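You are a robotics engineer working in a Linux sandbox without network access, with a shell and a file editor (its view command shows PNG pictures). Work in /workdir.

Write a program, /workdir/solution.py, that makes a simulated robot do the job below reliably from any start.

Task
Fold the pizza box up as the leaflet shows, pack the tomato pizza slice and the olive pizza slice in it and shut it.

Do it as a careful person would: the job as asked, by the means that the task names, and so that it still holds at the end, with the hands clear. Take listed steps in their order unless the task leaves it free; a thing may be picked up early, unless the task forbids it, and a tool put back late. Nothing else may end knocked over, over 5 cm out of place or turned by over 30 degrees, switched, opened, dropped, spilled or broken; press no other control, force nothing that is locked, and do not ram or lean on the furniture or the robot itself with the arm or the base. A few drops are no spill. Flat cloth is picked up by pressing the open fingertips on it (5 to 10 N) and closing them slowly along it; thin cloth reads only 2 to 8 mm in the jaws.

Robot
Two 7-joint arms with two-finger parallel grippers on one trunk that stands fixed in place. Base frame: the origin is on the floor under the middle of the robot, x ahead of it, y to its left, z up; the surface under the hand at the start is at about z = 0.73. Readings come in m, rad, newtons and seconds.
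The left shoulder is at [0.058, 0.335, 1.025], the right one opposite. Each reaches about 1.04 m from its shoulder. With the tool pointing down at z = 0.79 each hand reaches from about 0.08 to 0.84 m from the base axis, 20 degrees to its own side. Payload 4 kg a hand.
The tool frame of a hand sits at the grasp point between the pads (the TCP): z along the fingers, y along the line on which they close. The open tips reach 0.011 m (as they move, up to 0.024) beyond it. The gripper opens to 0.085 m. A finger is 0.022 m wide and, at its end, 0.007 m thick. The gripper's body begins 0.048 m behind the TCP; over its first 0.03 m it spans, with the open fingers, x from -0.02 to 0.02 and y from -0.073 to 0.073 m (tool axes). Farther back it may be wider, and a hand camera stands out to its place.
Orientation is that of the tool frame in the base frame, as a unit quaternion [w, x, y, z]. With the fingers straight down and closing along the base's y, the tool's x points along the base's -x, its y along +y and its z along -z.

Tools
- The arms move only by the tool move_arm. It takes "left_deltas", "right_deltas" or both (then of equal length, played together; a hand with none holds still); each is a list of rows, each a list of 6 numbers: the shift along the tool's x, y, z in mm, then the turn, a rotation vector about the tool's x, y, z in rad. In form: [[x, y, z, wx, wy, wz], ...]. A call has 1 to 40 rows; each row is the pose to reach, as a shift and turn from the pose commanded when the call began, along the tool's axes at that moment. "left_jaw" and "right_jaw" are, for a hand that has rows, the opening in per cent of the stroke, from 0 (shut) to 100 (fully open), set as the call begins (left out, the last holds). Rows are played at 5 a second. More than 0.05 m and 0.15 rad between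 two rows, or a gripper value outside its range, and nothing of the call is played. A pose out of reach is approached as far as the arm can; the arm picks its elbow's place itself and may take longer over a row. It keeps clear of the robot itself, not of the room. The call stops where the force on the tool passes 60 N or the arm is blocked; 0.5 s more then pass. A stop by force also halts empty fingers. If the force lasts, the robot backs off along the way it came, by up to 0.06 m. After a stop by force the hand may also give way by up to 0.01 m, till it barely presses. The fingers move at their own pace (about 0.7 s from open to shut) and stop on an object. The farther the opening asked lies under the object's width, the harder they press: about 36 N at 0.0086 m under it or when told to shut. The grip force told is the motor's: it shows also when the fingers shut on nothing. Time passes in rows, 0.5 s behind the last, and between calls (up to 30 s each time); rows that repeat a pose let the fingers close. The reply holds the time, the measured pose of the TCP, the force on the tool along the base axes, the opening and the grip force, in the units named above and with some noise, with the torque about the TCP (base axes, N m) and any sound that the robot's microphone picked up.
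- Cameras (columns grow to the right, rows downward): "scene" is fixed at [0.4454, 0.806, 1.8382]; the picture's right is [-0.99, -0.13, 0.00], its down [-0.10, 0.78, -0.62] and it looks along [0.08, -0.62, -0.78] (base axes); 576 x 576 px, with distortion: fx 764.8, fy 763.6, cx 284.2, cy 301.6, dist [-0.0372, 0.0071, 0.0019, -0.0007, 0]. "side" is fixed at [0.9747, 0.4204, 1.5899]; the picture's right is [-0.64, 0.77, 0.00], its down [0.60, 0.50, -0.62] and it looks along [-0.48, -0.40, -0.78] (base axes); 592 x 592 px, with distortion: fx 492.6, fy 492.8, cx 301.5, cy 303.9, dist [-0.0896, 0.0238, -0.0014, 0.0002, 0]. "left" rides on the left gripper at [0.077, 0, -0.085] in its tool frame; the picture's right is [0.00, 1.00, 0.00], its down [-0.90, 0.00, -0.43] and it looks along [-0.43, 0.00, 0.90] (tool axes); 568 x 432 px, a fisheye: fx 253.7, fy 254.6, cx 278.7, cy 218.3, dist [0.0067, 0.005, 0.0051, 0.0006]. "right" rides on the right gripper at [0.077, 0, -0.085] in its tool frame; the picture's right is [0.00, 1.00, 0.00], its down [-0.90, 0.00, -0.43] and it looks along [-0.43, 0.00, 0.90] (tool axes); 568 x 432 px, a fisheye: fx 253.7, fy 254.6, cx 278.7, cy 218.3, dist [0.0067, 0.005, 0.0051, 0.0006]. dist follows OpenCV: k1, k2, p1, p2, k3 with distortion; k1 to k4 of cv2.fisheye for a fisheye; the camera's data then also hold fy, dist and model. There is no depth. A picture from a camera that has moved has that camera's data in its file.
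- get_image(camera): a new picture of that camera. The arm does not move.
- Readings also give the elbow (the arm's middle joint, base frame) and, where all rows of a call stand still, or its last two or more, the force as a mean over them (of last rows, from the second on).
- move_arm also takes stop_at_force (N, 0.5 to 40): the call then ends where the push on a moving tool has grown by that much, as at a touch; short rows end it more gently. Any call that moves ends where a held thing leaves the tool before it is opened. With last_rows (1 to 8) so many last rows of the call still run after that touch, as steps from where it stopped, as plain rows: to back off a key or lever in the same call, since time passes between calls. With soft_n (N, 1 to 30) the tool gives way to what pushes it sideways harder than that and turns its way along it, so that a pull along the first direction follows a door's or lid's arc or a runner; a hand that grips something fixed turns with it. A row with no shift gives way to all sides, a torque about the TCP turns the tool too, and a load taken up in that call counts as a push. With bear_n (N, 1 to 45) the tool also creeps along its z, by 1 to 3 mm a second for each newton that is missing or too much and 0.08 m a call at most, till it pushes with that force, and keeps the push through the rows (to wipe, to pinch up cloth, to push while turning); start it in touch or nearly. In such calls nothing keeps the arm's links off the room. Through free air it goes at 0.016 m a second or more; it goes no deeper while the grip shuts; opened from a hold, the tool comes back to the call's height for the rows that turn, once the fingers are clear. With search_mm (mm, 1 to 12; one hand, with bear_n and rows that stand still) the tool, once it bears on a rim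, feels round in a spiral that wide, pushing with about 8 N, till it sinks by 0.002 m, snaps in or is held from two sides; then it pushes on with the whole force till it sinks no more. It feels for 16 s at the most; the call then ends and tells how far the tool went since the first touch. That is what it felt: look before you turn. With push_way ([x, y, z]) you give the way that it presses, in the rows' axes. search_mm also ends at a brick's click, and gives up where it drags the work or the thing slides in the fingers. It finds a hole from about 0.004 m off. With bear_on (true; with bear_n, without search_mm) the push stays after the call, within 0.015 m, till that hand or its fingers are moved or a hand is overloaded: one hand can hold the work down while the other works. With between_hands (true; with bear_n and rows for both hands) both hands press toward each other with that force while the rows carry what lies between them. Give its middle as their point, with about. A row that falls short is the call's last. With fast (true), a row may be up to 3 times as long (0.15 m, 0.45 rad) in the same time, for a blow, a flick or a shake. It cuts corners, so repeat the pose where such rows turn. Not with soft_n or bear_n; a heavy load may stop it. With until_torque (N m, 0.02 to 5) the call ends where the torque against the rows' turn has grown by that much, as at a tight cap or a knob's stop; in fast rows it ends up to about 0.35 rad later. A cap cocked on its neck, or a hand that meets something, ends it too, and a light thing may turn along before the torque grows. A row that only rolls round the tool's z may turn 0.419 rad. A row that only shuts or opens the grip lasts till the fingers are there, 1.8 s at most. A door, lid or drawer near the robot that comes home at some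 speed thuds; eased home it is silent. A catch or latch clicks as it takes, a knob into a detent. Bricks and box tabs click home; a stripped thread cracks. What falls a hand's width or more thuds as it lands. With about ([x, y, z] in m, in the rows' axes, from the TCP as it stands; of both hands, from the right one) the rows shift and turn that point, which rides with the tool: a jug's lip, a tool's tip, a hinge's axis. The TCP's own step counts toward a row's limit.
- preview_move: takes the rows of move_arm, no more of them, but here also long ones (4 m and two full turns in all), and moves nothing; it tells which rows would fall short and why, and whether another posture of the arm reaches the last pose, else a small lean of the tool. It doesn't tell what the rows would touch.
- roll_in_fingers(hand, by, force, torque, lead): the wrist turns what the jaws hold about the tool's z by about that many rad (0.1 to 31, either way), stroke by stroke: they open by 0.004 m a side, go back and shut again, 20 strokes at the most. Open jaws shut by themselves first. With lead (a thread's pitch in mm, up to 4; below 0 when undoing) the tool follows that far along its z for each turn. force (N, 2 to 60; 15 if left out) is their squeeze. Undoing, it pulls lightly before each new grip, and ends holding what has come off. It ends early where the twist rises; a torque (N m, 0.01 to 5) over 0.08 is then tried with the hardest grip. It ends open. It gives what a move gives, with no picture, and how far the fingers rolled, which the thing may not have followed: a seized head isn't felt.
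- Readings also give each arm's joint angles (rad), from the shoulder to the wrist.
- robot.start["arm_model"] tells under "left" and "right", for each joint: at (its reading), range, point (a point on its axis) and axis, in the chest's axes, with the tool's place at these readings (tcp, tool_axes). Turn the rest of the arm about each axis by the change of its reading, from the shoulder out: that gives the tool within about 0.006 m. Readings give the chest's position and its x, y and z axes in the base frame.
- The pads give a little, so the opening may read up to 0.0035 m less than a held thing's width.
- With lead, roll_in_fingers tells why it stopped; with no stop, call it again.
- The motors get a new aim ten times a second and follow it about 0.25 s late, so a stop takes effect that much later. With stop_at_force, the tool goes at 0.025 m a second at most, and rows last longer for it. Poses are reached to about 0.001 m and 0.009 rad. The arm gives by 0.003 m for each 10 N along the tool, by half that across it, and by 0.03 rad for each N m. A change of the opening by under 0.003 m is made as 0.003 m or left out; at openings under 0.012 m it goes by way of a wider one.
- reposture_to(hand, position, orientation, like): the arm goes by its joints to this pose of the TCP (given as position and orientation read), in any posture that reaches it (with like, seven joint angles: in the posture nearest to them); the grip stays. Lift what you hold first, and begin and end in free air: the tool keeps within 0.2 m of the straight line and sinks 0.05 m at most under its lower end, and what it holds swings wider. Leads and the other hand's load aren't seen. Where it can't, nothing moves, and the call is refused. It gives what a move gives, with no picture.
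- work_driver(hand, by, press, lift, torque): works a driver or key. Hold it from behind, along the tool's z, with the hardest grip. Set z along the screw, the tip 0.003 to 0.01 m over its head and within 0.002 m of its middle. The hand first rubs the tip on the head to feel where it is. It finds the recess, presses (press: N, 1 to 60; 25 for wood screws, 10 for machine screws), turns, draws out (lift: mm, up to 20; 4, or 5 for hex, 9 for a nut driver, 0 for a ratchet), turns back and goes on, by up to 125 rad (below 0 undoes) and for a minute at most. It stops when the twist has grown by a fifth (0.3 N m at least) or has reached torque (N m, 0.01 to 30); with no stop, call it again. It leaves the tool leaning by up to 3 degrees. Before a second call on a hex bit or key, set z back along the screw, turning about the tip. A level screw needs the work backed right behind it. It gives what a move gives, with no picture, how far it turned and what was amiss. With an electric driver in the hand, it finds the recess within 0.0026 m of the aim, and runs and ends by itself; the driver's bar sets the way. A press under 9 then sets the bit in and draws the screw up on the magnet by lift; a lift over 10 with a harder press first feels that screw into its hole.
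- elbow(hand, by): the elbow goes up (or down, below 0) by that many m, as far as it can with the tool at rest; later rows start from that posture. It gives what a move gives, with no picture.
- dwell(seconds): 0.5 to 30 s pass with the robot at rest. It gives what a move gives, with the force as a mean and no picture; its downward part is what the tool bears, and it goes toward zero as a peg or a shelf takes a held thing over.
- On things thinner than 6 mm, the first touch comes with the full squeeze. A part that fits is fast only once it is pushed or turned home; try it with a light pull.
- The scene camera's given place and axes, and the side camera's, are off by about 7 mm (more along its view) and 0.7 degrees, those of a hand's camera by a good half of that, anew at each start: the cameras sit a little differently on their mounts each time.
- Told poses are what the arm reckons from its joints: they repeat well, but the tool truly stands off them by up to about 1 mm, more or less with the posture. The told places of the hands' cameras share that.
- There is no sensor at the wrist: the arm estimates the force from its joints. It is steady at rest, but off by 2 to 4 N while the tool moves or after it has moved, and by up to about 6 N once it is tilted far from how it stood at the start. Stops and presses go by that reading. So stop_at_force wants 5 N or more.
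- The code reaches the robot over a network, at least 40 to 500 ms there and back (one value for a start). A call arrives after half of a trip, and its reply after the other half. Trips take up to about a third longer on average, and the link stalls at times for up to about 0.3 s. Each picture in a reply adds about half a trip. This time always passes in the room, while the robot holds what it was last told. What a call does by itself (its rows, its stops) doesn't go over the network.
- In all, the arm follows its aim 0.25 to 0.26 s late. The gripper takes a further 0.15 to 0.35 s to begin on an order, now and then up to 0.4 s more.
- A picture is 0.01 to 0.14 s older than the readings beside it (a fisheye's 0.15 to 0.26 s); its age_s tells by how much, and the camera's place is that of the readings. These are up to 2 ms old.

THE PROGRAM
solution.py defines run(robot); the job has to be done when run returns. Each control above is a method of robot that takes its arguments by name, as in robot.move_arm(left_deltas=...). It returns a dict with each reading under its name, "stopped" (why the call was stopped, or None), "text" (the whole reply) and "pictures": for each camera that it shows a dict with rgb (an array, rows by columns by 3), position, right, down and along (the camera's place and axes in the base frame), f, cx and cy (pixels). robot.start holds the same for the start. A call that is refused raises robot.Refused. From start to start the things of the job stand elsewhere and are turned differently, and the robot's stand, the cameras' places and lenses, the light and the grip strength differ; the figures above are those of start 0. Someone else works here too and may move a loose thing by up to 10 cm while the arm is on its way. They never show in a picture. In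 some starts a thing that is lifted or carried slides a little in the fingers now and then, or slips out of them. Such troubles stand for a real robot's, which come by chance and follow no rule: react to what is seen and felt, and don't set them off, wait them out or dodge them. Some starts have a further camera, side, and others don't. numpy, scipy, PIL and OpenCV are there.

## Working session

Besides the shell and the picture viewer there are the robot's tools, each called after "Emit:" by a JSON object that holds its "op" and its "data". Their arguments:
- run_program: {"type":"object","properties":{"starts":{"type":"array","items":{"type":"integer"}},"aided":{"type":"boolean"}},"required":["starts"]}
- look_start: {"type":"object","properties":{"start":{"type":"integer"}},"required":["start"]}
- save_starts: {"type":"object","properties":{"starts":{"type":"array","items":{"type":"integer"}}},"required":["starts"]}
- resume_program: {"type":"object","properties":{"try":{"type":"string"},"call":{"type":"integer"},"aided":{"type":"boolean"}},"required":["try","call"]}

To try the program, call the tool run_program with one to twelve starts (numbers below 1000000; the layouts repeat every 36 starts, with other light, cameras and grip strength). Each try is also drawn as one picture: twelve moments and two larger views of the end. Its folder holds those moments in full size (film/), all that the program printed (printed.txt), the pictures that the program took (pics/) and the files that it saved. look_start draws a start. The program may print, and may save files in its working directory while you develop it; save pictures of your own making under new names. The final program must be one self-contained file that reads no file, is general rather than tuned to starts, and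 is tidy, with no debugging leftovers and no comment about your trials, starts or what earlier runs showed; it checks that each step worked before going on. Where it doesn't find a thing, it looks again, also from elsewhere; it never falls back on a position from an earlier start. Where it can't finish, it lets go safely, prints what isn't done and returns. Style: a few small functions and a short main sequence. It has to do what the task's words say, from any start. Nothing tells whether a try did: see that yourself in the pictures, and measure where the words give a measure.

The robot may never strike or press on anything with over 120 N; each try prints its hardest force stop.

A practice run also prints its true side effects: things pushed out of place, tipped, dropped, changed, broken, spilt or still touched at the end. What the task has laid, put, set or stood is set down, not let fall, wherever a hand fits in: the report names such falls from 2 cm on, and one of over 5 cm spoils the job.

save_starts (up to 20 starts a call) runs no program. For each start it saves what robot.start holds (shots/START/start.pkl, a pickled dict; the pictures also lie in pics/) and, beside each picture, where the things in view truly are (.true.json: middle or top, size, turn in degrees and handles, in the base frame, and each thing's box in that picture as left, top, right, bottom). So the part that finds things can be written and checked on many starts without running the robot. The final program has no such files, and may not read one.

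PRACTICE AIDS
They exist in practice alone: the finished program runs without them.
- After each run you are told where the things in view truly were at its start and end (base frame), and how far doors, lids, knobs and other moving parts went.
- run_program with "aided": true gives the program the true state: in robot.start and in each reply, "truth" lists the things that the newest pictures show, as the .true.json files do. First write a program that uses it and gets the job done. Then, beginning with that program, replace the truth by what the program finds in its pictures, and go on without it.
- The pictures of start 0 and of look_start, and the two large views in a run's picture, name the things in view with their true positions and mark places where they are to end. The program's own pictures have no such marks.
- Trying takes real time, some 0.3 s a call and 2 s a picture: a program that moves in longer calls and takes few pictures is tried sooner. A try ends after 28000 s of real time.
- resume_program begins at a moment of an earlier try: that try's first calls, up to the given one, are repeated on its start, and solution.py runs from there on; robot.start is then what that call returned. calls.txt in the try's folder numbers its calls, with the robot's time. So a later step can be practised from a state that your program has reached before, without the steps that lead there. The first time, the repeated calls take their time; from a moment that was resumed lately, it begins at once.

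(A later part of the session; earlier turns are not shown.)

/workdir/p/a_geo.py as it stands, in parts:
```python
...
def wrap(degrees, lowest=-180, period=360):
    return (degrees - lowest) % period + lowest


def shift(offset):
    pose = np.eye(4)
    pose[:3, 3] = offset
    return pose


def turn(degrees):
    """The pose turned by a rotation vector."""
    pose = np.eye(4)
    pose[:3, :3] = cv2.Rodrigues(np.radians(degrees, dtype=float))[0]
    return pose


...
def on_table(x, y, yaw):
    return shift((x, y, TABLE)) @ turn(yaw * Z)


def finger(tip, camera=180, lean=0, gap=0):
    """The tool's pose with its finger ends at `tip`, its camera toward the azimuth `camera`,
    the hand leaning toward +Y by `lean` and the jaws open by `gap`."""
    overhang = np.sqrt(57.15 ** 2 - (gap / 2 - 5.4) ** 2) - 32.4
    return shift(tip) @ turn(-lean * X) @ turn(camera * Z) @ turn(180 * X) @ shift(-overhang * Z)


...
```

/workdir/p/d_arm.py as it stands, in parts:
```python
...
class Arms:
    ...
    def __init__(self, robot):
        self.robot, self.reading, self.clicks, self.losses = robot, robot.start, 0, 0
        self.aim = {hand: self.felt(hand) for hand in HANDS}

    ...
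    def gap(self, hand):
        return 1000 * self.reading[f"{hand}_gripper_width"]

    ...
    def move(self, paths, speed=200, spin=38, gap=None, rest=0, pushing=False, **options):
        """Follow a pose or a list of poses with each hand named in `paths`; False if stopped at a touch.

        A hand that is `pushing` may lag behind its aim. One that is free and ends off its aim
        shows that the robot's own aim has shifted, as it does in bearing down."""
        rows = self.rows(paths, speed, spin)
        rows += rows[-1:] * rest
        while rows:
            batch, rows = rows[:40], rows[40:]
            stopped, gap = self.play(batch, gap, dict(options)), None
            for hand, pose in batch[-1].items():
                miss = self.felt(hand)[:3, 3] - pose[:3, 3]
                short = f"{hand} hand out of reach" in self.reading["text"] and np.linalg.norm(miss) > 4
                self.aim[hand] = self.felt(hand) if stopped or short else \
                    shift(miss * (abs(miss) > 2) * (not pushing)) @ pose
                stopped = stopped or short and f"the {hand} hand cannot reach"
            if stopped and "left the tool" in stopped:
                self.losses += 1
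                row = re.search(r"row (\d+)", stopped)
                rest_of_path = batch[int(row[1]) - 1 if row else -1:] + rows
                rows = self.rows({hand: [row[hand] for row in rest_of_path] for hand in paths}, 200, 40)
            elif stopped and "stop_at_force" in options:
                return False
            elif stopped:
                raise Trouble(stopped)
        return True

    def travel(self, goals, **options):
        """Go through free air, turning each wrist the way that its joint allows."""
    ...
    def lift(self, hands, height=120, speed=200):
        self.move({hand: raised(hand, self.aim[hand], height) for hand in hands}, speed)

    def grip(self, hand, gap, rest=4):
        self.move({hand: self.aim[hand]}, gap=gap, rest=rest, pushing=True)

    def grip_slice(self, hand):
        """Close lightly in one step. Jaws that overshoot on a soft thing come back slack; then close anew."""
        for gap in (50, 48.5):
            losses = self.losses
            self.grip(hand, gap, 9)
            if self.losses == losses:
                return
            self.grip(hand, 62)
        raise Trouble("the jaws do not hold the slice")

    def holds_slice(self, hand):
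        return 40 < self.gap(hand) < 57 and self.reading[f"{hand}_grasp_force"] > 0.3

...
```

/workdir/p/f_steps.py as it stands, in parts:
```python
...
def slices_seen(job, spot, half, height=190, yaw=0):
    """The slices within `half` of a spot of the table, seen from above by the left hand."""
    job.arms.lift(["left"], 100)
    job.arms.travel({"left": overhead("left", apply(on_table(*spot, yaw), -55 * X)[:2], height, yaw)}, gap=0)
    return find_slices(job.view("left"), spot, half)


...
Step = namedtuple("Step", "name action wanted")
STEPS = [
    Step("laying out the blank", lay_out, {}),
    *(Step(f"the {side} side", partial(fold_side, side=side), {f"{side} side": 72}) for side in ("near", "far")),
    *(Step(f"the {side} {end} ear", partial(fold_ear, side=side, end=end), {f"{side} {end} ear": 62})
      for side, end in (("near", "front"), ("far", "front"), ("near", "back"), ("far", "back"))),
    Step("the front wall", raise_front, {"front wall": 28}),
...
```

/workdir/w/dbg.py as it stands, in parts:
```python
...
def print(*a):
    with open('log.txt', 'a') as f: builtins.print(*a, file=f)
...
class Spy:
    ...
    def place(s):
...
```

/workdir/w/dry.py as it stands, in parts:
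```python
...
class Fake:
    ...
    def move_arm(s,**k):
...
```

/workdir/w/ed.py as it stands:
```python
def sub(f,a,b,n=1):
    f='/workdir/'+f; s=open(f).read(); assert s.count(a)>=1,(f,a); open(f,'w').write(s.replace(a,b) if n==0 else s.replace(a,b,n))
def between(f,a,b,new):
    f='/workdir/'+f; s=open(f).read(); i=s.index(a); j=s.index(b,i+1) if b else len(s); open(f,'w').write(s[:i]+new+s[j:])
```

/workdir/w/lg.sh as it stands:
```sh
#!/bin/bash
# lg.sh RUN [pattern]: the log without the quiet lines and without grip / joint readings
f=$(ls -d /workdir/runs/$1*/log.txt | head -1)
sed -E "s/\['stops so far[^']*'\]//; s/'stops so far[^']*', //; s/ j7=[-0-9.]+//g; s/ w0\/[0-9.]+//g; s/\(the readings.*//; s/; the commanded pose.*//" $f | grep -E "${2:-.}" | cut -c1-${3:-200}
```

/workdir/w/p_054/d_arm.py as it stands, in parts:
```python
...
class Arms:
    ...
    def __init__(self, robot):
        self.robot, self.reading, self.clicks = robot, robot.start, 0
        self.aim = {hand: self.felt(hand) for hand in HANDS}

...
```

Emit:
{"op": "resume_program", "data": {"try": "059_start114", "call": 286, "aided": true}}

```text
start 114: the program ran to its end; ended at 1493 s after 369 calls; force stops 0; side effects: olive slice broken; picture: runs/067_start114/film.png
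truly, at the start (base frame, m): pizza box middle [0.46, -0.281, 0.731], turned -173.0 degrees; tomato pizza slice middle [0.608, 0.043, 0.75], turned -154.0 degrees; pizza box inside top [0.46, -0.282, 0.732], turned -173.0 degrees; olive pizza slice middle [0.568, 0.119, 0.75], turned -149.0 degrees; serving board middle [0.588, 0.081, 0.736], turned 118.0 degrees; pizza box back wall middle [0.476, -0.401, 0.731], turned to -0.0 degrees (shut 90.0, open 0.0); pizza box left back ear middle [0.591, -0.385, 0.731], turned to 0.0 degrees (shut 90.0, open 0.0); pizza box lid middle [0.491, -0.517, 0.731], turned to 0.0 degrees (shut 90.0, open 0.0); pizza box right back ear middle [0.36, -0.415, 0.731], turned to 0.0 degrees (shut 90.0, open 0.0); pizza box left side middle [0.576, -0.266, 0.731], turned to 0.0 degrees (shut 90.0, open 0.0); pizza box left lid wing middle [0.599, -0.507, 0.731], turned to 0.0 degrees (shut 90.0, open 0.0); pizza box right side middle [0.344, -0.296, 0.731], turned to -0.0 degrees (shut 90.0, open 0.0); pizza box right lid wing middle [0.384, -0.535, 0.731], turned to 0.0 degrees (shut 90.0, open 0.0); pizza box inner wall middle [0.438, -0.106, 0.731], turned to -0.0 degrees (shut 90.0, open 0.0); pizza box left front ear middle [0.56, -0.146, 0.731], turned to -0.0 degrees (shut 90.0, open 0.0); pizza box wall top middle [0.441, -0.133, 0.731], turned to -0.0 degrees (shut 90.0, open 0.0)
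truly, at the end (base frame, m): pizza box middle [0.444, -0.17, 0.731], turned 180.0 degrees; tomato pizza slice middle [0.607, 0.048, 0.749], turned -155.0 degrees; pizza box inside top [0.444, -0.172, 0.732], turned 180.0 degrees; olive pizza slice middle [0.565, 0.126, 0.748], turned -149.0 degrees; serving board middle [0.591, 0.077, 0.736], turned 118.0 degrees; pizza box right lid wing middle [0.356, -0.411, 0.752], turned to 92.9 degrees (shut 90.0, open 0.0); pizza box right back ear middle [0.38, -0.26, 0.757], turned to 94.3 degrees (shut 90.0, open 0.0); pizza box lid middle [0.442, -0.408, 0.731], turned to 0.0 degrees (shut 90.0, open 0.0); pizza box left front ear middle [0.506, -0.078, 0.757], turned to 89.6 degrees (shut 90.0, open 0.0); pizza box left lid wing middle [0.528, -0.412, 0.752], turned to 93.8 degrees (shut 90.0, open 0.0); pizza box back wall middle [0.443, -0.291, 0.731], turned to -0.0 degrees (shut 90.0, open 0.0); pizza box left back ear middle [0.507, -0.262, 0.757], turned to 92.9 degrees (shut 90.0, open 0.0); pizza box wall top middle [0.444, -0.078, 0.783], turned to 95.0 degrees (shut 90.0, open 0.0); pizza box lid flap middle [0.442, -0.507, 0.752], turned to 68.1 degrees (shut 90.0, open 0.0); pizza box front wall middle [0.444, -0.076, 0.757], turned to 89.5 degrees (shut 90.0, open 0.0); pizza box inner wall middle [0.444, -0.081, 0.757], turned to 84.2 degrees (shut 90.0, open 0.0)
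truly, parts that move: pizza box back wall turns from 90 (shut) to 0 (open) degrees: -0 at the start, -0 to -0 on the way, -0 at the end; pizza box left back ear turns from 90 (shut) to 0 (open) degrees: 0 at the start, 0 to 92.9 on the way, 92.9 at the end; pizza box lid turns from 90 (shut) to 0 (open) degrees: 0 at the start, 0 to 0 on the way, 0 at the end; pizza box right back ear turns from 90 (shut) to 0 (open) degrees: 0 at the start, 0 to 94.3 on the way, 94.3 at the end; pizza box left side turns from 90 (shut) to 0 (open) degrees: 0 at the start, 0 to 89.7 on the way, 89.7 at the end; pizza box left lid wing turns from 90 (shut) to 0 (open) degrees: 0 at the start, 0 to 93.8 on the way, 93.8 at the end; pizza box right side turns from 90 (shut) to 0 (open) degrees: -0 at the start, -0 to 89.7 on the way, 89.7 at the end; pizza box right lid wing turns from 90 (shut) to 0 (open) degrees: 0 at the start, 0 to 92.9 on the way, 92.9 at the end
```

```bash
cd /workdir; w/lg.sh 067_start114 '>|^!' 90 | sed 's/  > //' | paste -sd'|' | fold -w 4000
```

```text
!293 t627 grip_slice.grip l F[0, 2, 3] w50/1.7  ['stopped in row 7 (left hand): the held t|0 0 50:49.1/1.5 up:48.8/1.8 z767/768|0 1 50:50.3/2.0|0 2 50:50.8/1.2|0 3 50:50.0/1.5|0 4 50:50.8/2.0|0 5 50:49.1/2.3 up:48.8/2.2 z767/768|0 6 50:50.3/1.2|0 7 50:50.3/1.4|!324 t700 grip_slice.grip l F[1, 1, 2] w50/1.8  ['stopped in row 7 (left hand): the held t|0 8 50:47.6/2.9 up:47.6/2.6 z767/768|0 9 50:48.8/2.5|!337 t738 probe l F[2, 1, 1] w49/2.5 tomato[606, 45, 750, 205, 0] ['stopped in row 3 (left|0 10 50:48.8/2.2 up:48.8/2.1 z768/768|0 11 50:48.8/2.1|0 12 50:50.3/1.7|0 13 50:50.8/1.7|!350 t761 grip_slice.grip l F[0, 3, 1] w50/2.1 tomato[606, 43, 750, 207, 0] ['stopped in r|0 14 50:49.1/2.7 up:48.8/2.4 z767/768|0 15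 50:50.3/2.1 up:50.0/1.6 z767/768|0 16 50:50.8/1.1|0 17 50:49.1/2.9|0 18 50:50.3/2.1|!372 t817 grip_slice.grip l F[1, 3, 0] w50/0.6  ['stopped in row 8 (left hand): the held t|0 19 50:48.8/1.5 up:48.8/0.4 z767/768|!381 t839 probe l F[-1, 1, -2] w50/0.3 tomato[606, 43, 767, 205, 1] ['stopped in row 3 (le|0 20 50:50.0/1.1 up:50.0/0.6 z767/768|0 21 50:50.3/1.2|0 22 50:50.3/0.7|!392 t865 grip_slice.grip l F[1, 3, 3] w53/1.5 tomato[607, 41, 750, 205, 0] ['stopped in r|!396 t873 probe l F[0, 3, -1] w49/1.3 tomato[607, 41, 767, 207, 2] ['stopped in row 5 (lef|0 23 50:48.8/1.6 up:48.8/1.6 z767/768|0 24 50:50.3/1.0|0 25 50:50.3/1.2 up:50.3/1.3 z765/768|0 26 50:48.8/1.8|0 27 50:47.6/2.0|!415 t920 grip_slice.grip l F[-1, 2, 0] w50/0.8 tomato[605, 44, 750, 207, 0] ['stopped in |!420 t937 probe l F[0, 2, 2] w47/2.2 tomato[605, 44, 750, 208, 0] ['stopped in row 3 (left|0 28 50:46.7/1.5 up:46.7/2.4 z768/768|0 29 50:47.6/2.0|0 30 50:50.3/1.3 up:50.3/0.0 z750/768|0 31 50:50.8/1.3|0 32 50:50.0/0.7|0 33 50:50.3/0.9|0 34 50:50.3/1.0|!444 t990 grip_slice.grip l F[0, 3, 0] w50/0.2  ['stopped in row 7 (left hand): the held t|0 35 50:48.8/1.2 up:48.8/0.5 z767/768|0 36 50:50.0/1.2|0 37 50:50.3/0.8|0 38 50:50.3/1.0|!461 t1029 grip_slice.grip l F[0, 2, 0] w50/0.2  ['stopped in row 6 (left hand): the held |0 39 50:48.8/1.2 up:48.8/0.7 z766/768|!472 t1056 grip_slice.grip l F[-1, 4, 3] w50/0.0 olive[573, 116, 748, 211, 0] ['stopped in|1 0 50:49.6/0.8 up:49.1/0.1 z749/768|1 1 50:48.8/2.3|1 2 50:50.0/1.8|1 3 50:50.8/1.8|!489 t1099 grip_slice.grip l F[0, 3, 0] w53/0.3  ['stopped in row 7 (left hand): the held |1 4 50:49.1/2.6 up:48.8/0.9 z766/768|!499 t1131 probe l F[0, 4, 0] w50/0.7 olive[567, 121, 748, 214, 0] ['stopped in row 3 (lef|1 5 50:50.3/1.3 up:50.0/1.0 z766/768|1 6 50:50.8/1.8|1 7 50:48.8/2.3|1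 8 50:48.8/2.7|1 9 50:50.3/2.3|1 10 50:50.8/1.6 up:50.3/0.8 z766/768|1 11 50:48.5/2.6|!523 t1183 grip_slice.grip l F[0, 2, 1] w56/2.3  ['stopped in row 7 (left hand): the held |1 12 50:49.1/2.5 up:48.8/2.0 z766/768|1 13 50:50.3/1.7|1 14 50:50.8/1.4|1 15 50:49.1/2.6 up:48.8/1.7 z766/768|1 16 50:50.3/2.0|1 17 50:50.3/1.3|1 18 50:48.8/2.2|!551 t1250 grip_slice.grip l F[0, 2, 1] w50/1.9  ['stopped in row 7 (left hand): the held |1 19 50:47.6/2.8 up:47.6/2.1 z765/768|!559 t1271 grip_slice.grip l F[-1, 3, 1] w50/2.2  ['stopped in row 6 (left hand): the held|!562 t1277 grip_slice.grip l F[0, 3, 1] w49/2.1  ['stopped in row 7 (left hand): the held |1 20 TROUBLE 50:62.1/0.0 up:62.1/0.0 z748/768|1 21 50:50.3/1.3|!572 t1301 grip_slice.grip l F[-1, 3, 0] w52/1.2 olive[566, 122, 748, 211, 0] ['stopped in|!575 t1306 grip_slice.grip l F[-1, 2, 2] w49/2.4  ['stopped in row 7 (left hand): the held|1 22 TROUBLE 50:62.1/0.2 up:62.1/0.1 z748/768|1 23 50:50.3/1.8|1 24 50:50.3/1.8|!590 t1347 probe l F[1, 2, 1] w50/1.1 olive[566, 122, 748, 211, 0] ['stopped in row 3 (lef|1 25 50:50.8/1.2 up:50.3/0.9 z766/768|1 26 50:48.8/2.4|1 27 50:48.8/2.0|1 28 50:50.3/1.8|1 29 50:50.8/1.0|1 30 50:48.8/2.9 up:48.8/1.9 z765/768|1 31 50:50.3/1.8|1 32 50:50.3/1.3|!617 t1404 grip_slice.grip l F[-1, 2, -1] w50/1.4  ['stopped in row 7 (left hand): the hel|!620 t1410 grip_slice.grip l F[-2, 4, 1] w51/1.2 olive[563, 127, 748, 214, 0] ['stopped in|1 33 TROUBLE 50:62.1/0.0 up:62.1/0.0 z748/768|1 34 50:
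50.3/1.2|!630 t1434 grip_slice.grip l F[0, 2, 1] w50/0.6  ['stopped in row 7 (left hand): the held |!635 t1450 probe l F[-1, 2, 2] w49/0.8 olive[565, 125, 748, 212, 0] ['stopped in row 3 (le|1 35 50:48.8/1.3 up:48.8/1.0 z766/768|1 36 50:50.0/1.1|1 37 50:50.3/0.8|1 38 50:50.3/1.0|!648 t1473 grip_slice.grip l F[-1, 2, -1] w53/0.0 olive[564, 125, 748, 211, 0] ['stopped i|1 39 50:48.8/1.9 up:48.8/1.1 z765/768
```

```bash
cd /workdir && cat > w/exp.py <<'E'

def show(job, tag):
    r = job.arms.reading
    return '%s%.1f/%.1f' % (tag, r['left_gripper_width'] * 1000, r['left_grasp_force'])
def probe(job):
    arms = job.arms; rng = np.random.default_rng(5)
    pieces = sorted(slices_seen(job, (590, 80), 170), key=lambda p: -p.redness)
    for n, piece in enumerate(pieces):
        def over(z, gap, d=(0, 0, 0)):
            return on_table(*piece.place[:2], wrap(piece.place[2], 215, 180)) @ shift((d[0], d[1], 0)) @ turn(d[2] * Z) @ finger((0, 0, z), 0, gap=gap)
        arms.travel({"left": over(100, 70)}, gap=70)
        arms.move({"left": over(36, 70)}, 100)
        for k in range(34):
            d = rng.uniform(-1, 1, 3) * (4, 2.0, 2.0); z = rng.uniform(14, 16)
            arms.move({"left": over(z, 50, d)}, 40, gap=68, rest=1)
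            o = []
            for g, rest in (((53, 7), (57, 1), (48.5, 10)), ((53, 7), (49, 10)))[n]:
                l = arms.losses; arms.grip("left", g, rest); o.append(show(job, '!' if arms.losses > l else ''))
            print('  >', n, k, *o)
            arms.grip("left", 68, 0)
        arms.lift(["left"], 100)
STEPS[:] = [Step('packing the slices', probe, {})]
E
python3 w/mk.py exp 059_start114:286
```

```text
(no output)
```

Emit:
{"op": "resume_program", "data": {"try": "059_start114", "call": 286, "aided": true}}

```text
start 114: the program ran to its end; ended at 1238 s after 326 calls; force stops 0; side effects: none; picture: runs/068_start114/film.png
truly, at the start (base frame, m): pizza box middle [0.46, -0.281, 0.731], turned -173.0 degrees; tomato pizza slice middle [0.608, 0.043, 0.75], turned -154.0 degrees; pizza box inside top [0.46, -0.282, 0.732], turned -173.0 degrees; olive pizza slice middle [0.568, 0.119, 0.75], turned -149.0 degrees; serving board middle [0.588, 0.081, 0.736], turned 118.0 degrees; pizza box back wall middle [0.476, -0.401, 0.731], turned to -0.0 degrees (shut 90.0, open 0.0); pizza box left back ear middle [0.591, -0.385, 0.731], turned to 0.0 degrees (shut 90.0, open 0.0); pizza box lid middle [0.491, -0.517, 0.731], turned to 0.0 degrees (shut 90.0, open 0.0); pizza box right back ear middle [0.36, -0.415, 0.731], turned to 0.0 degrees (shut 90.0, open 0.0); pizza box left side middle [0.576, -0.266, 0.731], turned to 0.0 degrees (shut 90.0, open 0.0); pizza box left lid wing middle [0.599, -0.507, 0.731], turned to 0.0 degrees (shut 90.0, open 0.0); pizza box right side middle [0.344, -0.296, 0.731], turned to -0.0 degrees (shut 90.0, open 0.0); pizza box right lid wing middle [0.384, -0.535, 0.731], turned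 to 0.0 degrees (shut 90.0, open 0.0); pizza box inner wall middle [0.438, -0.106, 0.731], turned to -0.0 degrees (shut 90.0, open 0.0); pizza box left front ear middle [0.56, -0.146, 0.731], turned to -0.0 degrees (shut 90.0, open 0.0); pizza box wall top middle [0.441, -0.133, 0.731], turned to -0.0 degrees (shut 90.0, open 0.0)
truly, at the end (base frame, m): pizza box middle [0.444, -0.17, 0.731], turned 180.0 degrees; tomato pizza slice middle [0.608, 0.043, 0.75], turned -156.0 degrees; pizza box inside top [0.444, -0.172, 0.732], turned 180.0 degrees; olive pizza slice middle [0.568, 0.122, 0.75], turned -148.0 degrees; serving board middle [0.588, 0.081, 0.736], turned 118.0 degrees; pizza box right lid wing middle [0.356, -0.411, 0.752], turned to 92.9 degrees (shut 90.0, open 0.0); pizza box right back ear middle [0.38, -0.26, 0.757], turned to 94.3 degrees (shut 90.0, open 0.0); pizza box lid middle [0.442, -0.408, 0.731], turned to 0.0 degrees (shut 90.0, open 0.0); pizza box left front ear middle [0.506, -0.078, 0.757], turned to 89.6 degrees (shut 90.0, open 0.0); pizza box left lid wing middle [0.528, -0.412, 0.752], turned to 93.8 degrees (shut 90.0, open 0.0); pizza box back wall middle [0.443, -0.291, 0.731], turned to -0.0 degrees (shut 90.0, open 0.0); pizza box left back ear middle [0.507, -0.262, 0.757], turned to 92.9 degrees (shut 90.0, open 0.0); pizza box wall top middle [0.444, -0.078, 0.783], turned to 95.0 degrees (shut 90.0, open 0.0); pizza box lid flap middle [0.442, -0.507, 0.752], turned to 68.1 degrees (shut 90.0, open 0.0); pizza box front wall middle [0.444, -0.076, 0.757], turned to 89.5 degrees (shut 90.0, open 0.0); pizza box inner wall middle [0.444, -0.081, 0.757], turned to 84.2 degrees (shut 90.0, open 0.0)
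truly, parts that move: pizza box back wall turns from 90 (shut) to 0 (open) degrees: -0 at the start, -0 to -0 on the way, -0 at the end; pizza box left back ear turns from 90 (shut) to 0 (open) degrees: 0 at the start, 0 to 92.9 on the way, 92.9 at the end; pizza box lid turns from 90 (shut) to 0 (open) degrees: 0 at the start, 0 to 0 on the way, 0 at the end; pizza box right back ear turns from 90 (shut) to 0 (open) degrees: 0 at the start, 0 to 94.3 on the way, 94.3 at the end; pizza box left side turns from 90 (shut) to 0 (open) degrees: 0 at the start, 0 to 89.7 on the way, 89.7 at the end; pizza box left lid wing turns from 90 (shut) to 0 (open) degrees: 0 at the start, 0 to 93.8 on the way, 93.8 at the end; pizza box right side turns from 90 (shut) to 0 (open) degrees: -0 at the start, -0 to 89.7 on the way, 89.7 at the end; pizza box right lid wing turns from 90 (shut) to 0 (open) degrees: 0 at the start, 0 to 92.9 on the way, 92.9 at the end
```

```bash
cd /workdir; w/lg.sh 068_start114 '>|^!' 100 | sed -E "s/  > //; s/probe.grip l//; s/\['stopped in//; s/\(left.*//" | paste -sd'|' | fold -w 4000
```

```text
0 0 54.1/0.4 56.8/0.0 49.6/2.0|0 1 53.6/0.5 57.6/0.1 49.1/2.2|0 2 53.2/0.3 57.1/0.1 48.8/2.6|0 3 53.2/0.3 56.8/0.0 47.6/2.8|0 4 53.6/0.5 57.6/0.1 49.1/2.1|0 5 53.2/0.6 57.1/0.1 49.1/2.1|!325 t689  F[0, 3, 0] w49/2.4   row 6 |0 6 53.2/0.3 56.8/0.2 !49.1/1.8|0 7 53.2/1.1 57.1/0.0 48.8/2.1|!336 t709  F[2, 2, 1] w51/1.4   row 7 |0 8 52.9/0.5 56.8/0.1 !48.8/1.7|0 9 53.6/0.5 57.6/0.1 49.6/2.1|0 10 53.2/0.9 57.6/0.0 49.1/2.5|0 11 53.2/0.2 57.1/0.0 47.6/3.5|0 12 53.6/0.7 57.6/0.1 49.1/2.1|0 13 53.6/0.7 57.1/0.0 49.1/2.4|0 14 53.2/0.4 57.1/0.1 47.9/3.1|0 15 54.1/0.6 56.8/0.1 49.6/2.1|0 16 53.6/0.1 57.6/0.0 49.1/2.5|0 17 53.2/0.3 57.1/0.1 47.6/2.6|0 18 54.1/0.9 56.8/0.1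 49.6/2.3|0 19 53.6/0.5 57.6/0.1 49.1/2.6|0 20 53.2/0.2 57.1/0.2 49.1/2.9|0 21 53.2/0.6 56.8/0.0 47.6/3.1|0 22 53.6/1.0 57.6/0.1 49.1/2.6|0 23 53.2/0.9 57.1/0.0 47.9/2.3|!417 t862  F[1, 2, 2] w44/17.5   row 7 |0 24 52.9/0.5 56.8/0.1 !48.8/0.5|0 25 52.9/0.0 57.6/0.1 49.1/0.9|0 26 52.9/0.0 56.8/0.1 46.7/1.7|0 27 52.9/0.0 56.8/0.0 49.1/1.3|0 28 53.2/0.2 57.1/0.0 47.3/2.0|0 29 53.2/0.1 57.1/0.1 47.3/1.5|!448 t920  F[1, 1, 0] w49/0.5   row 6 |0 30 52.9/0.1 56.8/0.0 !49.1/0.2|0 31 53.2/0.0 57.1/0.0 47.3/1.5|0 32 53.2/0.1 57.1/0.2 47.3/2.3|!464 t949  F[0, 1, 1] w49/0.5   row 7 |0 33 52.9/0.1 56.8/0.0 !49.1/0.5|1 0 53.6/1.6 49.1/2.1|1 1 53.2/0.3 49.6/1.7|1 2 53.6/0.2 49.6/1.8|1 3 53.6/0.5 49.1/1.2|!488 t994  F[0, 4, 1] w49/2.2   row 6 |1 4 53.6/0.8 !49.1/2.2|!493 t1003  F[0, 1, -1] w53/0.0   row 7 |1 5 53.6/1.1 !49.1/1.2|1 6 53.6/1.1 49.1/2.0|1 7 53.2/0.3 49.6/1.8|1 8 53.6/0.5 49.1/2.6|!510 t1037  F[1, 2, 2] w50/2.2   row 6 |1 9 53.6/0.1 !49.6/2.0|!515 t1045  F[1, 3, 1] w50/1.8   row 6 |1 10 53.6/0.4 !49.1/1.3|!520 t1054  F[1, 2, 2] w52/13.2   row 6 |1 11 53.6/0.1 !49.1/2.0|1 12 53.2/0.3 50.0/1.3|1 13 52.9/0.7 49.6/1.8|1 14 53.6/0.9 49.1/2.2|1 15 53.2/0.1 50.0/1.5|1 16 53.6/0.4 49.1/2.4|1 17 53.6/0.3 46.7/3.4|1 18 51.7/0.8 49.1/2.2|1 19 53.2/0.7 50.0/1.9|1 20 51.7/0.8 49.1/1.8|1 21 53.2/0.7 49.6/2.0|1 22 53.6/0.6 49.1/1.5|!569 t1153  F[1, 2, 3] w50/2.6   row 8 |1 23 53.2/0.3 !49.6/1.6|1 24 53.6/0.7 47.9/2.7|1 25 51.7/1.4 49.1/2.3|1 26 53.2/0.7 46.7/3.8|1 27 51.7/0.9 49.1/2.5|1 28 53.2/0.4 49.6/2.1|1 29 54.1/0.4 49.1/2.6|1 30 53.6/0.5 47.9/3.2|1 31 52.9/0.6 49.6/2.2|1 32 53.6/0.5 49.1/2.6|1 33 53.2/0.0 50.0/2.1
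```

```bash
cd /workdir && cat > solution.py <<'E'
import numpy as np
def run(robot):
    def grip(g, n=3):
        return 1000 * robot.move_arm(left_deltas=[[0] * 6] * n, left_jaw=g / 0.85)["left_gripper_width"]
    with open("log.txt", "w") as f:
        for D in np.arange(6.5, 10.6, 0.125):
            grip(68, 1); w0 = grip(57.5, 4); w1 = grip(w0 - D, 8)
            print("%.2f %.1f %.2f" % (D, w0, w1 - w0 + D), file=f)
E
```

```text
(no output)
```

Emit:
{"op": "run_program", "data": {"starts": [114,39,140], "aided": true}}

```text
start 114: the program ran to its end; ended at 188 s after 99 calls; force stops 0; side effects: none; picture: runs/069_start114/film.png
truly, at the start (base frame, m): pizza box middle [0.46, -0.281, 0.731], turned -173.0 degrees; tomato pizza slice middle [0.608, 0.043, 0.75], turned -154.0 degrees; pizza box inside top [0.46, -0.282, 0.732], turned -173.0 degrees; olive pizza slice middle [0.568, 0.119, 0.75], turned -149.0 degrees; serving board middle [0.588, 0.081, 0.736], turned 118.0 degrees; pizza box back wall middle [0.476, -0.401, 0.731], turned to -0.0 degrees (shut 90.0, open 0.0); pizza box left back ear middle [0.591, -0.385, 0.731], turned to 0.0 degrees (shut 90.0, open 0.0); pizza box lid middle [0.491, -0.517, 0.731], turned to 0.0 degrees (shut 90.0, open 0.0); pizza box right back ear middle [0.36, -0.415, 0.731], turned to 0.0 degrees (shut 90.0, open 0.0); pizza box left side middle [0.576, -0.266, 0.731], turned to 0.0 degrees (shut 90.0, open 0.0); pizza box left lid wing middle [0.599, -0.507, 0.731], turned to 0.0 degrees (shut 90.0, open 0.0); pizza box right side middle [0.344, -0.296, 0.731], turned to -0.0 degrees (shut 90.0, open 0.0); pizza box right lid wing middle [0.384, -0.535, 0.731], turned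 to 0.0 degrees (shut 90.0, open 0.0); pizza box inner wall middle [0.438, -0.106, 0.731], turned to -0.0 degrees (shut 90.0, open 0.0); pizza box left front ear middle [0.56, -0.146, 0.731], turned to -0.0 degrees (shut 90.0, open 0.0); pizza box wall top middle [0.441, -0.133, 0.731], turned to -0.0 degrees (shut 90.0, open 0.0)
truly, at the end (base frame, m): pizza box middle [0.46, -0.281, 0.731], turned -173.0 degrees; tomato pizza slice middle [0.608, 0.043, 0.75], turned -154.0 degrees; pizza box inside top [0.46, -0.282, 0.732], turned -173.0 degrees; olive pizza slice middle [0.568, 0.119, 0.75], turned -149.0 degrees; serving board middle [0.588, 0.081, 0.736], turned 118.0 degrees; pizza box back wall middle [0.476, -0.401, 0.731], turned to -0.0 degrees (shut 90.0, open 0.0); pizza box left back ear middle [0.591, -0.385, 0.731], turned to 0.0 degrees (shut 90.0, open 0.0); pizza box lid middle [0.491, -0.517, 0.731], turned to 0.0 degrees (shut 90.0, open 0.0); pizza box right back ear middle [0.36, -0.415, 0.731], turned to 0.0 degrees (shut 90.0, open 0.0); pizza box left side middle [0.576, -0.266, 0.731], turned to 0.0 degrees (shut 90.0, open 0.0); pizza box left lid wing middle [0.599, -0.507, 0.731], turned to 0.0 degrees (shut 90.0, open 0.0); pizza box right side middle [0.344, -0.296, 0.731], turned to -0.0 degrees (shut 90.0, open 0.0); pizza box right lid wing middle [0.384, -0.535, 0.731], turned to 0.0 degrees (shut 90.0, open 0.0); pizza box inner wall middle [0.438, -0.106, 0.731], turned to -0.0 degrees (shut 90.0, open 0.0); pizza box left front ear middle [0.56, -0.146, 0.731], turned to -0.0 degrees (shut 90.0, open 0.0); pizza box wall top middle [0.441, -0.133, 0.731], turned to -0.0 degrees (shut 90.0, open 0.0)
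truly, parts that move: pizza box back wall turns from 90 (shut) to 0 (open) degrees: -0 at the start, -0 to -0 on the way, -0 at the end; pizza box left back ear turns from 90 (shut) to 0 (open) degrees: 0 at the start, 0 to 0 on the way, 0 at the end; pizza box lid turns from 90 (shut) to 0 (open) degrees: 0 at the start, 0 to 0 on the way, 0 at the end; pizza box right back ear turns from 90 (shut) to 0 (open) degrees: 0 at the start, 0 to 0 on the way, 0 at the end; pizza box left side turns from 90 (shut) to 0 (open) degrees: 0 at the start, 0 to 0 on the way, 0 at the end; pizza box left lid wing turns from 90 (shut) to 0 (open) degrees: 0 at the start, 0 to 0 on the way, 0 at the end; pizza box right side turns from 90 (shut) to 0 (open) degrees: -0 at the start, -0 to -0 on the way, -0 at the end; pizza box right lid wing turns from 90 (shut) to 0 (open) degrees: 0 at the start, 0 to 0 on the way, 0 at the end

start 39: the program ran to its end; ended at 188 s after 99 calls; force stops 0; side effects: none; picture: runs/069_start39/film.png
truly, at the start (base frame, m): pizza box middle [0.426, 0.0, 0.731], turned -153.0 degrees; tomato pizza slice middle [0.434, 0.372, 0.75], turned 14.0 degrees; pizza box inside top [0.427, -0.001, 0.732], turned -153.0 degrees; olive pizza slice middle [0.458, 0.289, 0.75], turned 19.0 degrees; bottle pump middle [0.551, 0.62, 0.796], turned 0.0 degrees; serving board middle [0.446, 0.33, 0.736], turned -74.0 degrees; pizza box right side middle [0.322, -0.054, 0.731], turned to 0.0 degrees (shut 90.0, open 0.0); pizza box front wall middle [0.371, 0.107, 0.731], turned to -0.0 degrees (shut 90.0, open 0.0); pizza box right front ear middle [0.267, 0.054, 0.731], turned to -0.0 degrees (shut 90.0, open 0.0); pizza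 box wall top middle [0.358, 0.132, 0.731], turned to -0.0 degrees (shut 90.0, open 0.0); pizza box back wall middle [0.482, -0.107, 0.731], turned to -0.0 degrees (shut 90.0, open 0.0); pizza box right back ear middle [0.378, -0.161, 0.731], turned to 0.0 degrees (shut 90.0, open 0.0); pizza box left side middle [0.53, 0.054, 0.731], turned to 0.0 degrees (shut 90.0, open 0.0); pizza box inner wall middle [0.345, 0.157, 0.731], turned to -0.0 degrees (shut 90.0, open 0.0); pizza box left front ear middle [0.474, 0.161, 0.731], turned to -0.0 degrees (shut 90.0, open 0.0); palm brush middle [0.63, 0.625, 0.774], turned 90.0 degrees
truly, at the end (base frame, m): pizza box middle [0.426, 0.0, 0.731], turned -153.0 degrees; tomato pizza slice middle [0.434, 0.372, 0.75], turned 14.0 degrees; pizza box inside top [0.427, -0.001, 0.732], turned -153.0 degrees; olive pizza slice middle [0.458, 0.289, 0.75], turned 19.0 degrees; bottle pump middle [0.551, 0.62, 0.796], turned 0.0 degrees; serving board middle [0.446, 0.33, 0.736], turned -74.0 degrees; pizza box right side middle [0.322, -0.054, 0.731], turned to 0.0 degrees (shut 90.0, open 0.0); pizza box front wall middle [0.371, 0.107, 0.731], turned to -0.0 degrees (shut 90.0, open 0.0); pizza box right front ear middle [0.267, 0.054, 0.731], turned to -0.0 degrees (shut 90.0, open 0.0); pizza box wall top middle [0.358, 0.132, 0.731], turned to -0.0 degrees (shut 90.0, open 0.0); pizza box back wall middle [0.482, -0.107, 0.731], turned to -0.0 degrees (shut 90.0, open 0.0); pizza box right back ear middle [0.378, -0.161, 0.731], turned to 0.0 degrees (shut 90.0, open 0.0); pizza box left side middle [0.53, 0.054, 0.731], turned to 0.0 degrees (shut 90.0, open 0.0); pizza box inner wall middle [0.345, 0.157, 0.731],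 turned to -0.0 degrees (shut 90.0, open 0.0); pizza box left front ear middle [0.474, 0.161, 0.731], turned to -0.0 degrees (shut 90.0, open 0.0); palm brush middle [0.63, 0.625, 0.774], turned 90.0 degrees
truly, parts that move: pizza box right side turns from 90 (shut) to 0 (open) degrees: 0 at the start, 0 to 0 on the way, 0 at the end; pizza box front wall turns from 90 (shut) to 0 (open) degrees: -0 at the start, -0 to -0 on the way, -0 at the end; pizza box right front ear turns from 90 (shut) to 0 (open) degrees: -0 at the start, -0 to -0 on the way, -0 at the end; pizza box wall top turns from 90 (shut) to 0 (open) degrees: -0 at the start, -0 to -0 on the way, -0 at the end; pizza box back wall turns from 90 (shut) to 0 (open) degrees: -0 at the start, -0 to -0 on the way, -0 at the end; pizza box right back ear turns from 90 (shut) to 0 (open) degrees: 0 at the start, 0 to 0 on the way, 0 at the end; pizza box left side turns from 90 (shut) to 0 (open) degrees: 0 at the start, 0 to 0 on the way, 0 at the end; pizza box inner wall turns from 90 (shut) to 0 (open) degrees: -0 at the start, -0 to -0 on the way, -0 at the end

start 140: the program ran to its end; ended at 192 s after 99 calls; force stops 0; side effects: none; picture: runs/069_start140/film.png
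truly, at the start (base frame, m): pizza box middle [0.389, -0.164, 0.731], turned -147.0 degrees; tomato pizza slice middle [0.393, 0.228, 0.75], turned 81.0 degrees; pizza box inside top [0.389, -0.165, 0.732], turned -147.0 degrees; olive pizza slice middle [0.478, 0.216, 0.75], turned 86.0 degrees; pizza box left back ear middle [0.552, -0.201, 0.731], turned to 0.0 degrees (shut 90.0, open 0.0); pizza box left side middle [0.487, -0.1, 0.731], turned to 0.0 degrees (shut 90.0, open 0.0); pizza box back wall middle [0.455, -0.265, 0.731], turned to -0.0 degrees (shut 90.0, open 0.0); serving board middle [0.436, 0.222, 0.736], turned -7.0 degrees; pizza box left lid wing middle [0.612, -0.307, 0.731], turned to 0.0 degrees (shut 90.0, open 0.0); pizza box lid middle [0.519, -0.363, 0.731], turned to 0.0 degrees (shut 90.0, open 0.0); pizza box left front ear middle [0.42, 0.001, 0.731], turned to -0.0 degrees (shut 90.0, open 0.0); pizza box right back ear middle [0.357, -0.329, 0.731], turned to 0.0 degrees (shut 90.0, open 0.0); pizza box leaflet middle [0.801, -0.142, 0.863], turned -101.0 degrees; pizza box front wall middle [0.323, -0.063, 0.731], turned to -0.0 degrees (shut 90.0, open 0.0); pizza box right side middle [0.291, -0.228, 0.731], turned to 0.0 degrees (shut 90.0, open 0.0); pizza box wall top middle [0.307, -0.04, 0.731], turned to -0.0 degrees (shut 90.0, open 0.0)
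truly, at the end (base frame, m): pizza box middle [0.389, -0.164, 0.731], turned -147.0 degrees; tomato pizza slice middle [0.393, 0.228, 0.75], turned 81.0 degrees; pizza box inside top [0.389, -0.165, 0.732], turned -147.0 degrees; olive pizza slice middle [0.478, 0.216, 0.75], turned 86.0 degrees; pizza box left back ear middle [0.552, -0.201, 0.731], turned to 0.0 degrees (shut 90.0, open 0.0); pizza box left side middle [0.487, -0.1, 0.731], turned to 0.0 degrees (shut 90.0, open 0.0); pizza box back wall middle [0.455, -0.265, 0.731], turned to -0.0 degrees (shut 90.0, open 0.0); serving board middle [0.436, 0.222, 0.736], turned -7.0 degrees; pizza box left lid wing middle [0.612, -0.307, 0.731], turned to 0.0 degrees (shut 90.0, open 0.0); pizza box lid middle [0.519, -0.363, 0.731], turned to 0.0 degrees (shut 90.0, open 0.0); pizza box left front ear middle [0.42, 0.001, 0.731], turned to -0.0 degrees (shut 90.0, open 0.0); pizza box right back ear middle [0.357, -0.329, 0.731], turned to 0.0 degrees (shut 90.0, open 0.0); pizza box leaflet middle [0.801, -0.142, 0.863], turned -101.0 degrees; pizza box front wall middle [0.323, -0.063, 0.731], turned to -0.0 degrees (shut 90.0, open 0.0); pizza box right side middle [0.291, -0.228, 0.731], turned to 0.0 degrees (shut 90.0, open 0.0); pizza box wall top middle [0.307, -0.04, 0.731], turned to -0.0 degrees (shut 90.0, open 0.0)
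truly, parts that move: pizza box left back ear turns from 90 (shut) to 0 (open) degrees: 0 at the start, 0 to 0 on the way, 0 at the end; pizza box left side turns from 90 (shut) to 0 (open) degrees: 0 at the start, 0 to 0 on the way, 0 at the end; pizza box back wall turns from 90 (shut) to 0 (open) degrees: -0 at the start, -0 to -0 on the way, -0 at the end; pizza box left lid wing turns from 90 (shut) to 0 (open) degrees: 0 at the start, 0 to 0 on the way, 0 at the end; pizza box lid turns from 90 (shut) to 0 (open) degrees: 0 at the start, 0 to 0 on the way, 0 at the end; pizza box left front ear turns from 90 (shut) to 0 (open) degrees: -0 at the start, -0 to -0 on the way, -0 at the end; pizza box right back ear turns from 90 (shut) to 0 (open) degrees: 0 at the start, 0 to 0 on the way, 0 at the end; pizza box front wall turns from 90 (shut) to 0 (open) degrees: -0 at the start, -0 to -0 on the way, -0 at the end
```

```bash
cd /workdir && paste runs/069_start*/log.txt; python3 w/mk.py
```

```text
6.50 57.1 -0.30	6.50 57.3 0.30	6.50 57.3 0.30
6.62 57.1 -0.18	6.62 57.3 0.43	6.62 57.3 0.43
6.75 57.1 -0.05	6.75 57.3 -0.25	6.75 57.3 -0.25
6.88 57.1 0.07	6.88 57.3 -0.12	6.88 57.3 -0.12
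7.00 57.1 0.20	7.00 57.3 0.00	7.00 57.3 0.00
7.12 57.1 0.32	7.12 57.3 0.12	7.12 57.3 0.12
7.25 57.1 0.45	7.25 57.3 0.25	7.25 57.3 0.25
7.38 57.1 0.57	7.38 57.3 0.38	7.38 57.3 0.38
7.50 57.1 0.40	7.50 57.3 0.50	7.50 57.3 0.10
7.62 57.1 -0.38	7.62 57.3 -0.58	7.62 57.3 0.23
7.75 57.1 -0.25	7.75 57.3 -0.45	7.75 57.3 0.35
7.88 57.1 -0.13	7.88 57.3 -0.33	7.88 57.3 -0.33
8.00 57.1 -0.00	8.00 57.3 -0.20	8.00 57.3 -0.20
8.12 57.1 0.12	8.12 57.3 -0.08	8.12 57.3 -0.08
8.25 58.0 0.25	8.25 57.3 0.05	8.25 58.1 0.05
8.38 58.0 0.38	8.38 57.3 0.17	8.38 58.1 0.17
8.50 58.0 0.50	8.50 57.3 0.30	8.50 58.1 0.30
8.62 58.0 -0.28	8.62 57.3 0.42	8.62 58.1 0.42
8.75 58.0 -0.15	8.75 57.3 -0.15	8.75 58.1 -0.25
8.88 58.0 -0.03	8.88 57.3 -0.02	8.88 58.1 -0.13
9.00 58.0 0.10	9.00 57.3 0.10	9.00 58.1 -0.00
9.12 58.0 0.22	9.12 57.3 0.23	9.12 58.1 0.12
9.25 58.0 0.35	9.25 57.3 0.35	9.25 58.1 0.25
9.38 58.0 0.47	9.38 57.3 0.48	9.38 58.1 0.37
9.50 58.0 0.60	9.50 57.3 0.60	9.50 58.1 0.50
9.62 58.0 -0.48	9.62 57.3 -0.48	9.62 58.1 0.62
9.75 58.0 -0.35	9.75 57.3 -0.35	9.75 58.1 -0.35
9.88 58.0 -0.23	9.88 57.3 -0.23	9.88 58.1 -0.23
10.00 58.0 -0.10	10.00 57.3 -0.10	10.00 58.1 -0.10
10.12 58.0 0.02	10.12 57.3 0.02	10.12 58.1 0.02
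10.25 58.0 0.15	10.25 57.3 0.15	10.25 58.1 0.15
10.38 58.0 0.27	10.38 57.3 0.27	10.38 58.1 0.27
10.50 58.0 0.40	10.50 57.3 0.40	10.50 58.1 0.40
```

```bash
cd /workdir && python3 - <<'E'
import sys; sys.path.insert(0,'w')
from ed import *
sub('p/d_arm.py','self.robot, self.reading, self.clicks, self.losses = robot, robot.start, 0, 0','self.robot, self.reading, self.clicks = robot, robot.start, 0')
sub('p/d_arm.py','''                self.losses += 1
''','')
between('p/d_arm.py','    def grip_slice','    def holds_slice','''    def grip_slice(self, hand):
        """The jaws move by whole mm and squeeze hard if they end short, so ask for just under a whole number."""
        self.grip(hand, 58)
        self.grip(hand, self.gap(hand) - 8.85, 6)

''')
E
cat > w/exp.py <<'E'

def show(job, tag):
    r = job.arms.reading
    return '%s%.1f/%.1f' % (tag, r['left_gripper_width'] * 1000, r['left_grasp_force'])
def probe(job):
    arms = job.arms; rng = np.random.default_rng(6)
    pieces = sorted(slices_seen(job, (590, 80), 170), key=lambda p: -p.redness)
    for n, piece in enumerate(pieces):
        def over(z, gap, d=(0, 0, 0)):
            return on_table(*piece.place[:2], wrap(piece.place[2], 215, 180)) @ shift((d[0], d[1], 0)) @ turn(d[2] * Z) @ finger((0, 0, z), 0, gap=gap)
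        arms.travel({"left": over(100, 70)}, gap=70)
        arms.move({"left": over(36, 70)}, 100)
        for k in range(36):
            d = rng.uniform(-1, 1, 3) * (4, 2.0, 2.0); z = rng.uniform(14, 16)
            arms.move({"left": over(z, 50, d)}, 40, gap=rng.uniform(66, 74), rest=1)
            arms.grip("left", 58 + rng.uniform(-.2, .2)); w0 = arms.gap("left"); arms.grip("left", w0 - 8.85, 11)
            print('  >', n, k, '%.1f' % w0, show(job, ''))
            arms.grip("left", 63, 0)
        arms.lift(["left"], 100)
STEPS[:] = [Step('packing the slices', probe, {})]
E
python3 w/mk.py exp 059_start114:286
```

```text
(no output)
```

Emit:
{"op": "resume_program", "data": {"try": "059_start114", "call": 286, "aided": true}}

```text
start 114: the program ran to its end; ended at 1204 s after 297 calls; force stops 0; side effects: none; picture: runs/070_start114/film.png
truly, at the start (base frame, m): pizza box middle [0.46, -0.281, 0.731], turned -173.0 degrees; tomato pizza slice middle [0.608, 0.043, 0.75], turned -154.0 degrees; pizza box inside top [0.46, -0.282, 0.732], turned -173.0 degrees; olive pizza slice middle [0.568, 0.119, 0.75], turned -149.0 degrees; serving board middle [0.588, 0.081, 0.736], turned 118.0 degrees; pizza box back wall middle [0.476, -0.401, 0.731], turned to -0.0 degrees (shut 90.0, open 0.0); pizza box left back ear middle [0.591, -0.385, 0.731], turned to 0.0 degrees (shut 90.0, open 0.0); pizza box lid middle [0.491, -0.517, 0.731], turned to 0.0 degrees (shut 90.0, open 0.0); pizza box right back ear middle [0.36, -0.415, 0.731], turned to 0.0 degrees (shut 90.0, open 0.0); pizza box left side middle [0.576, -0.266, 0.731], turned to 0.0 degrees (shut 90.0, open 0.0); pizza box left lid wing middle [0.599, -0.507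, 0.731], turned to 0.0 degrees (shut 90.0, open 0.0); pizza box right side middle [0.344, -0.296, 0.731], turned to -0.0 degrees (shut 90.0, open 0.0); pizza box right lid wing middle [0.384, -0.535, 0.731], turned to 0.0 degrees (shut 90.0, open 0.0); pizza box inner wall middle [0.438, -0.106, 0.731], turned to -0.0 degrees (shut 90.0, open 0.0); pizza box left front ear middle [0.56, -0.146, 0.731], turned to -0.0 degrees (shut 90.0, open 0.0); pizza box wall top middle [0.441, -0.133, 0.731], turned to -0.0 degrees (shut 90.0, open 0.0)
truly, at the end (base frame, m): pizza box middle [0.444, -0.17, 0.731], turned 180.0 degrees; tomato pizza slice middle [0.605, 0.042, 0.75], turned -153.0 degrees; pizza box inside top [0.444, -0.172, 0.732], turned 180.0 degrees; olive pizza slice middle [0.567, 0.123, 0.75], turned -149.0 degrees; serving board middle [0.587, 0.081, 0.736], turned 118.0 degrees; pizza box right lid wing middle [0.356, -0.411, 0.752], turned to 92.9 degrees (shut 90.0, open 0.0); pizza box right back ear middle [0.38, -0.26, 0.757], turned to 94.3 degrees (shut 90.0, open 0.0); pizza box lid middle [0.442, -0.408, 0.731], turned to 0.0 degrees (shut 90.0, open 0.0); pizza box left front ear middle [0.506, -0.078, 0.757], turned to 89.6 degrees (shut 90.0, open 0.0); pizza box left lid wing middle [0.528, -0.412, 0.752], turned to 93.8 degrees (shut 90.0, open 0.0); pizza box back wall middle [0.443, -0.291, 0.731], turned to -0.0 degrees (shut 90.0, open 0.0); pizza box left back ear middle [0.507, -0.262, 0.757], turned to 92.9 degrees (shut 90.0, open 0.0); pizza box wall top middle [0.444, -0.078, 0.783], turned to 95.0 degrees (shut 90.0, open 0.0); pizza box lid flap middle [0.442, -0.507, 0.752], turned to 68.1 degrees (shut 90.0, open 0.0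); pizza box front wall middle [0.444, -0.076, 0.757], turned to 89.5 degrees (shut 90.0, open 0.0); pizza box inner wall middle [0.444, -0.081, 0.757], turned to 84.2 degrees (shut 90.0, open 0.0)
truly, parts that move: pizza box back wall turns from 90 (shut) to 0 (open) degrees: -0 at the start, -0 to -0 on the way, -0 at the end; pizza box left back ear turns from 90 (shut) to 0 (open) degrees: 0 at the start, 0 to 92.9 on the way, 92.9 at the end; pizza box lid turns from 90 (shut) to 0 (open) degrees: 0 at the start, 0 to 0 on the way, 0 at the end; pizza box right back ear turns from 90 (shut) to 0 (open) degrees: 0 at the start, 0 to 94.3 on the way, 94.3 at the end; pizza box left side turns from 90 (shut) to 0 (open) degrees: 0 at the start, 0 to 89.7 on the way, 89.7 at the end; pizza box left lid wing turns from 90 (shut) to 0 (open) degrees: 0 at the start, 0 to 93.8 on the way, 93.8 at the end; pizza box right side turns from 90 (shut) to 0 (open) degrees: -0 at the start, -0 to 89.7 on the way, 89.7 at the end; pizza box right lid wing turns from 90 (shut) to 0 (open) degrees: 0 at the start, 0 to 92.9 on the way, 92.9 at the end
```

```bash
cd /workdir; w/lg.sh 070_start114 '>|^!' 100 | sed -E "s/  > //; s/probe.grip l//; s/\['stopped in//; s/\(left.*//" | paste -sd'|' | fold -w 4000
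```

```text
0 0 58.8 48.8/2.2|0 1 58.5 50.0/1.9|0 2 58.0 49.6/2.3|0 3 58.5 50.0/2.0|0 4 58.0 49.6/2.8|0 5 58.5 50.0/2.0|0 6 58.0 49.6/1.9|0 7 58.5 50.0/1.4|0 8 58.8 50.3/1.9|0 9 58.5 50.0/1.9|0 10 58.0 49.6/2.1|0 11 58.5 50.0/1.8|0 12 57.6 49.6/2.6|0 13 58.5 50.0/1.0|0 14 58.0 49.6/2.3|0 15 58.5 50.0/1.9|0 16 58.0 49.6/2.0|0 17 58.5 50.0/1.8|0 18 58.8 50.3/2.4|0 19 58.5 48.8/2.7|0 20 58.8 49.1/2.4|0 21 58.0 49.6/1.7|0 22 58.5 50.0/2.4|0 23 58.0 49.6/1.8|0 24 58.5 50.0/2.1|0 25 58.0 49.6/1.7|0 26 58.5 50.0/1.9|0 27 58.0 49.6/2.2|0 28 58.5 50.0/1.4|0 29 58.0 49.6/2.1|0 30 58.5 50.0/1.7|0 31 58.0 49.6/1.7|0 32 58.5 50.0/1.1|0 33 57.6 49.6/1.9|0 34 58.5 48.8/2.6|0 35 58.5 50.0/1.3|1 0 58.0 49.6/2.6|1 1 58.5 50.0/2.0|1 2 58.0 49.6/1.6|1 3 58.5 50.0/1.5|1 4 58.0 49.6/1.8|1 5 58.5 50.0/2.2|1 6 58.0 49.6/1.6|1 7 58.5 50.0/2.4|1 8 58.0 49.6/2.1|1 9 58.5 50.0/1.9|1 10 58.0 49.6/2.1|1 11 58.5 50.0/1.7|1 12 57.6 49.6/2.7|1 13 58.5 50.0/1.7|1 14 57.6 49.1/1.9|1 15 58.5 48.5/2.1|1 16 58.5 50.0/1.1|1 17 57.6 49.1/2.3|1 18 58.5 48.8/2.6|1 19 58.5 50.0/1.7|1 20 58.0 49.6/1.9|1 21 58.5 50.0/1.8|1 22 58.0 49.6/2.0|1 23 58.5 50.0/1.8|1 24 57.6 49.6/2.0|1 25 58.5 50.0/1.5|1 26 58.8 50.3/1.4|1 27 58.0 49.6/2.6|1 28 58.5 50.0/2.3|1 29 58.0 49.6/1.8|1 30 58.5 50.0/1.7|1 31 58.0 49.6/2.1|1 32 58.5 50.0/1.8|1 33 58.0 49.6/2.2|1 34 58.5 50.0/1.8|1 35 58.0 49.6/1.9
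```

```bash
cd /workdir && sed -i 's/self.grip(hand, 58)$/self.grip(hand, 57.7)/' p/d_arm.py && grep -n "57.7" p/d_arm.py && python3 w/mk.py && cp -r p w/p_071
```

```text
122:        self.grip(hand, 57.7)
```

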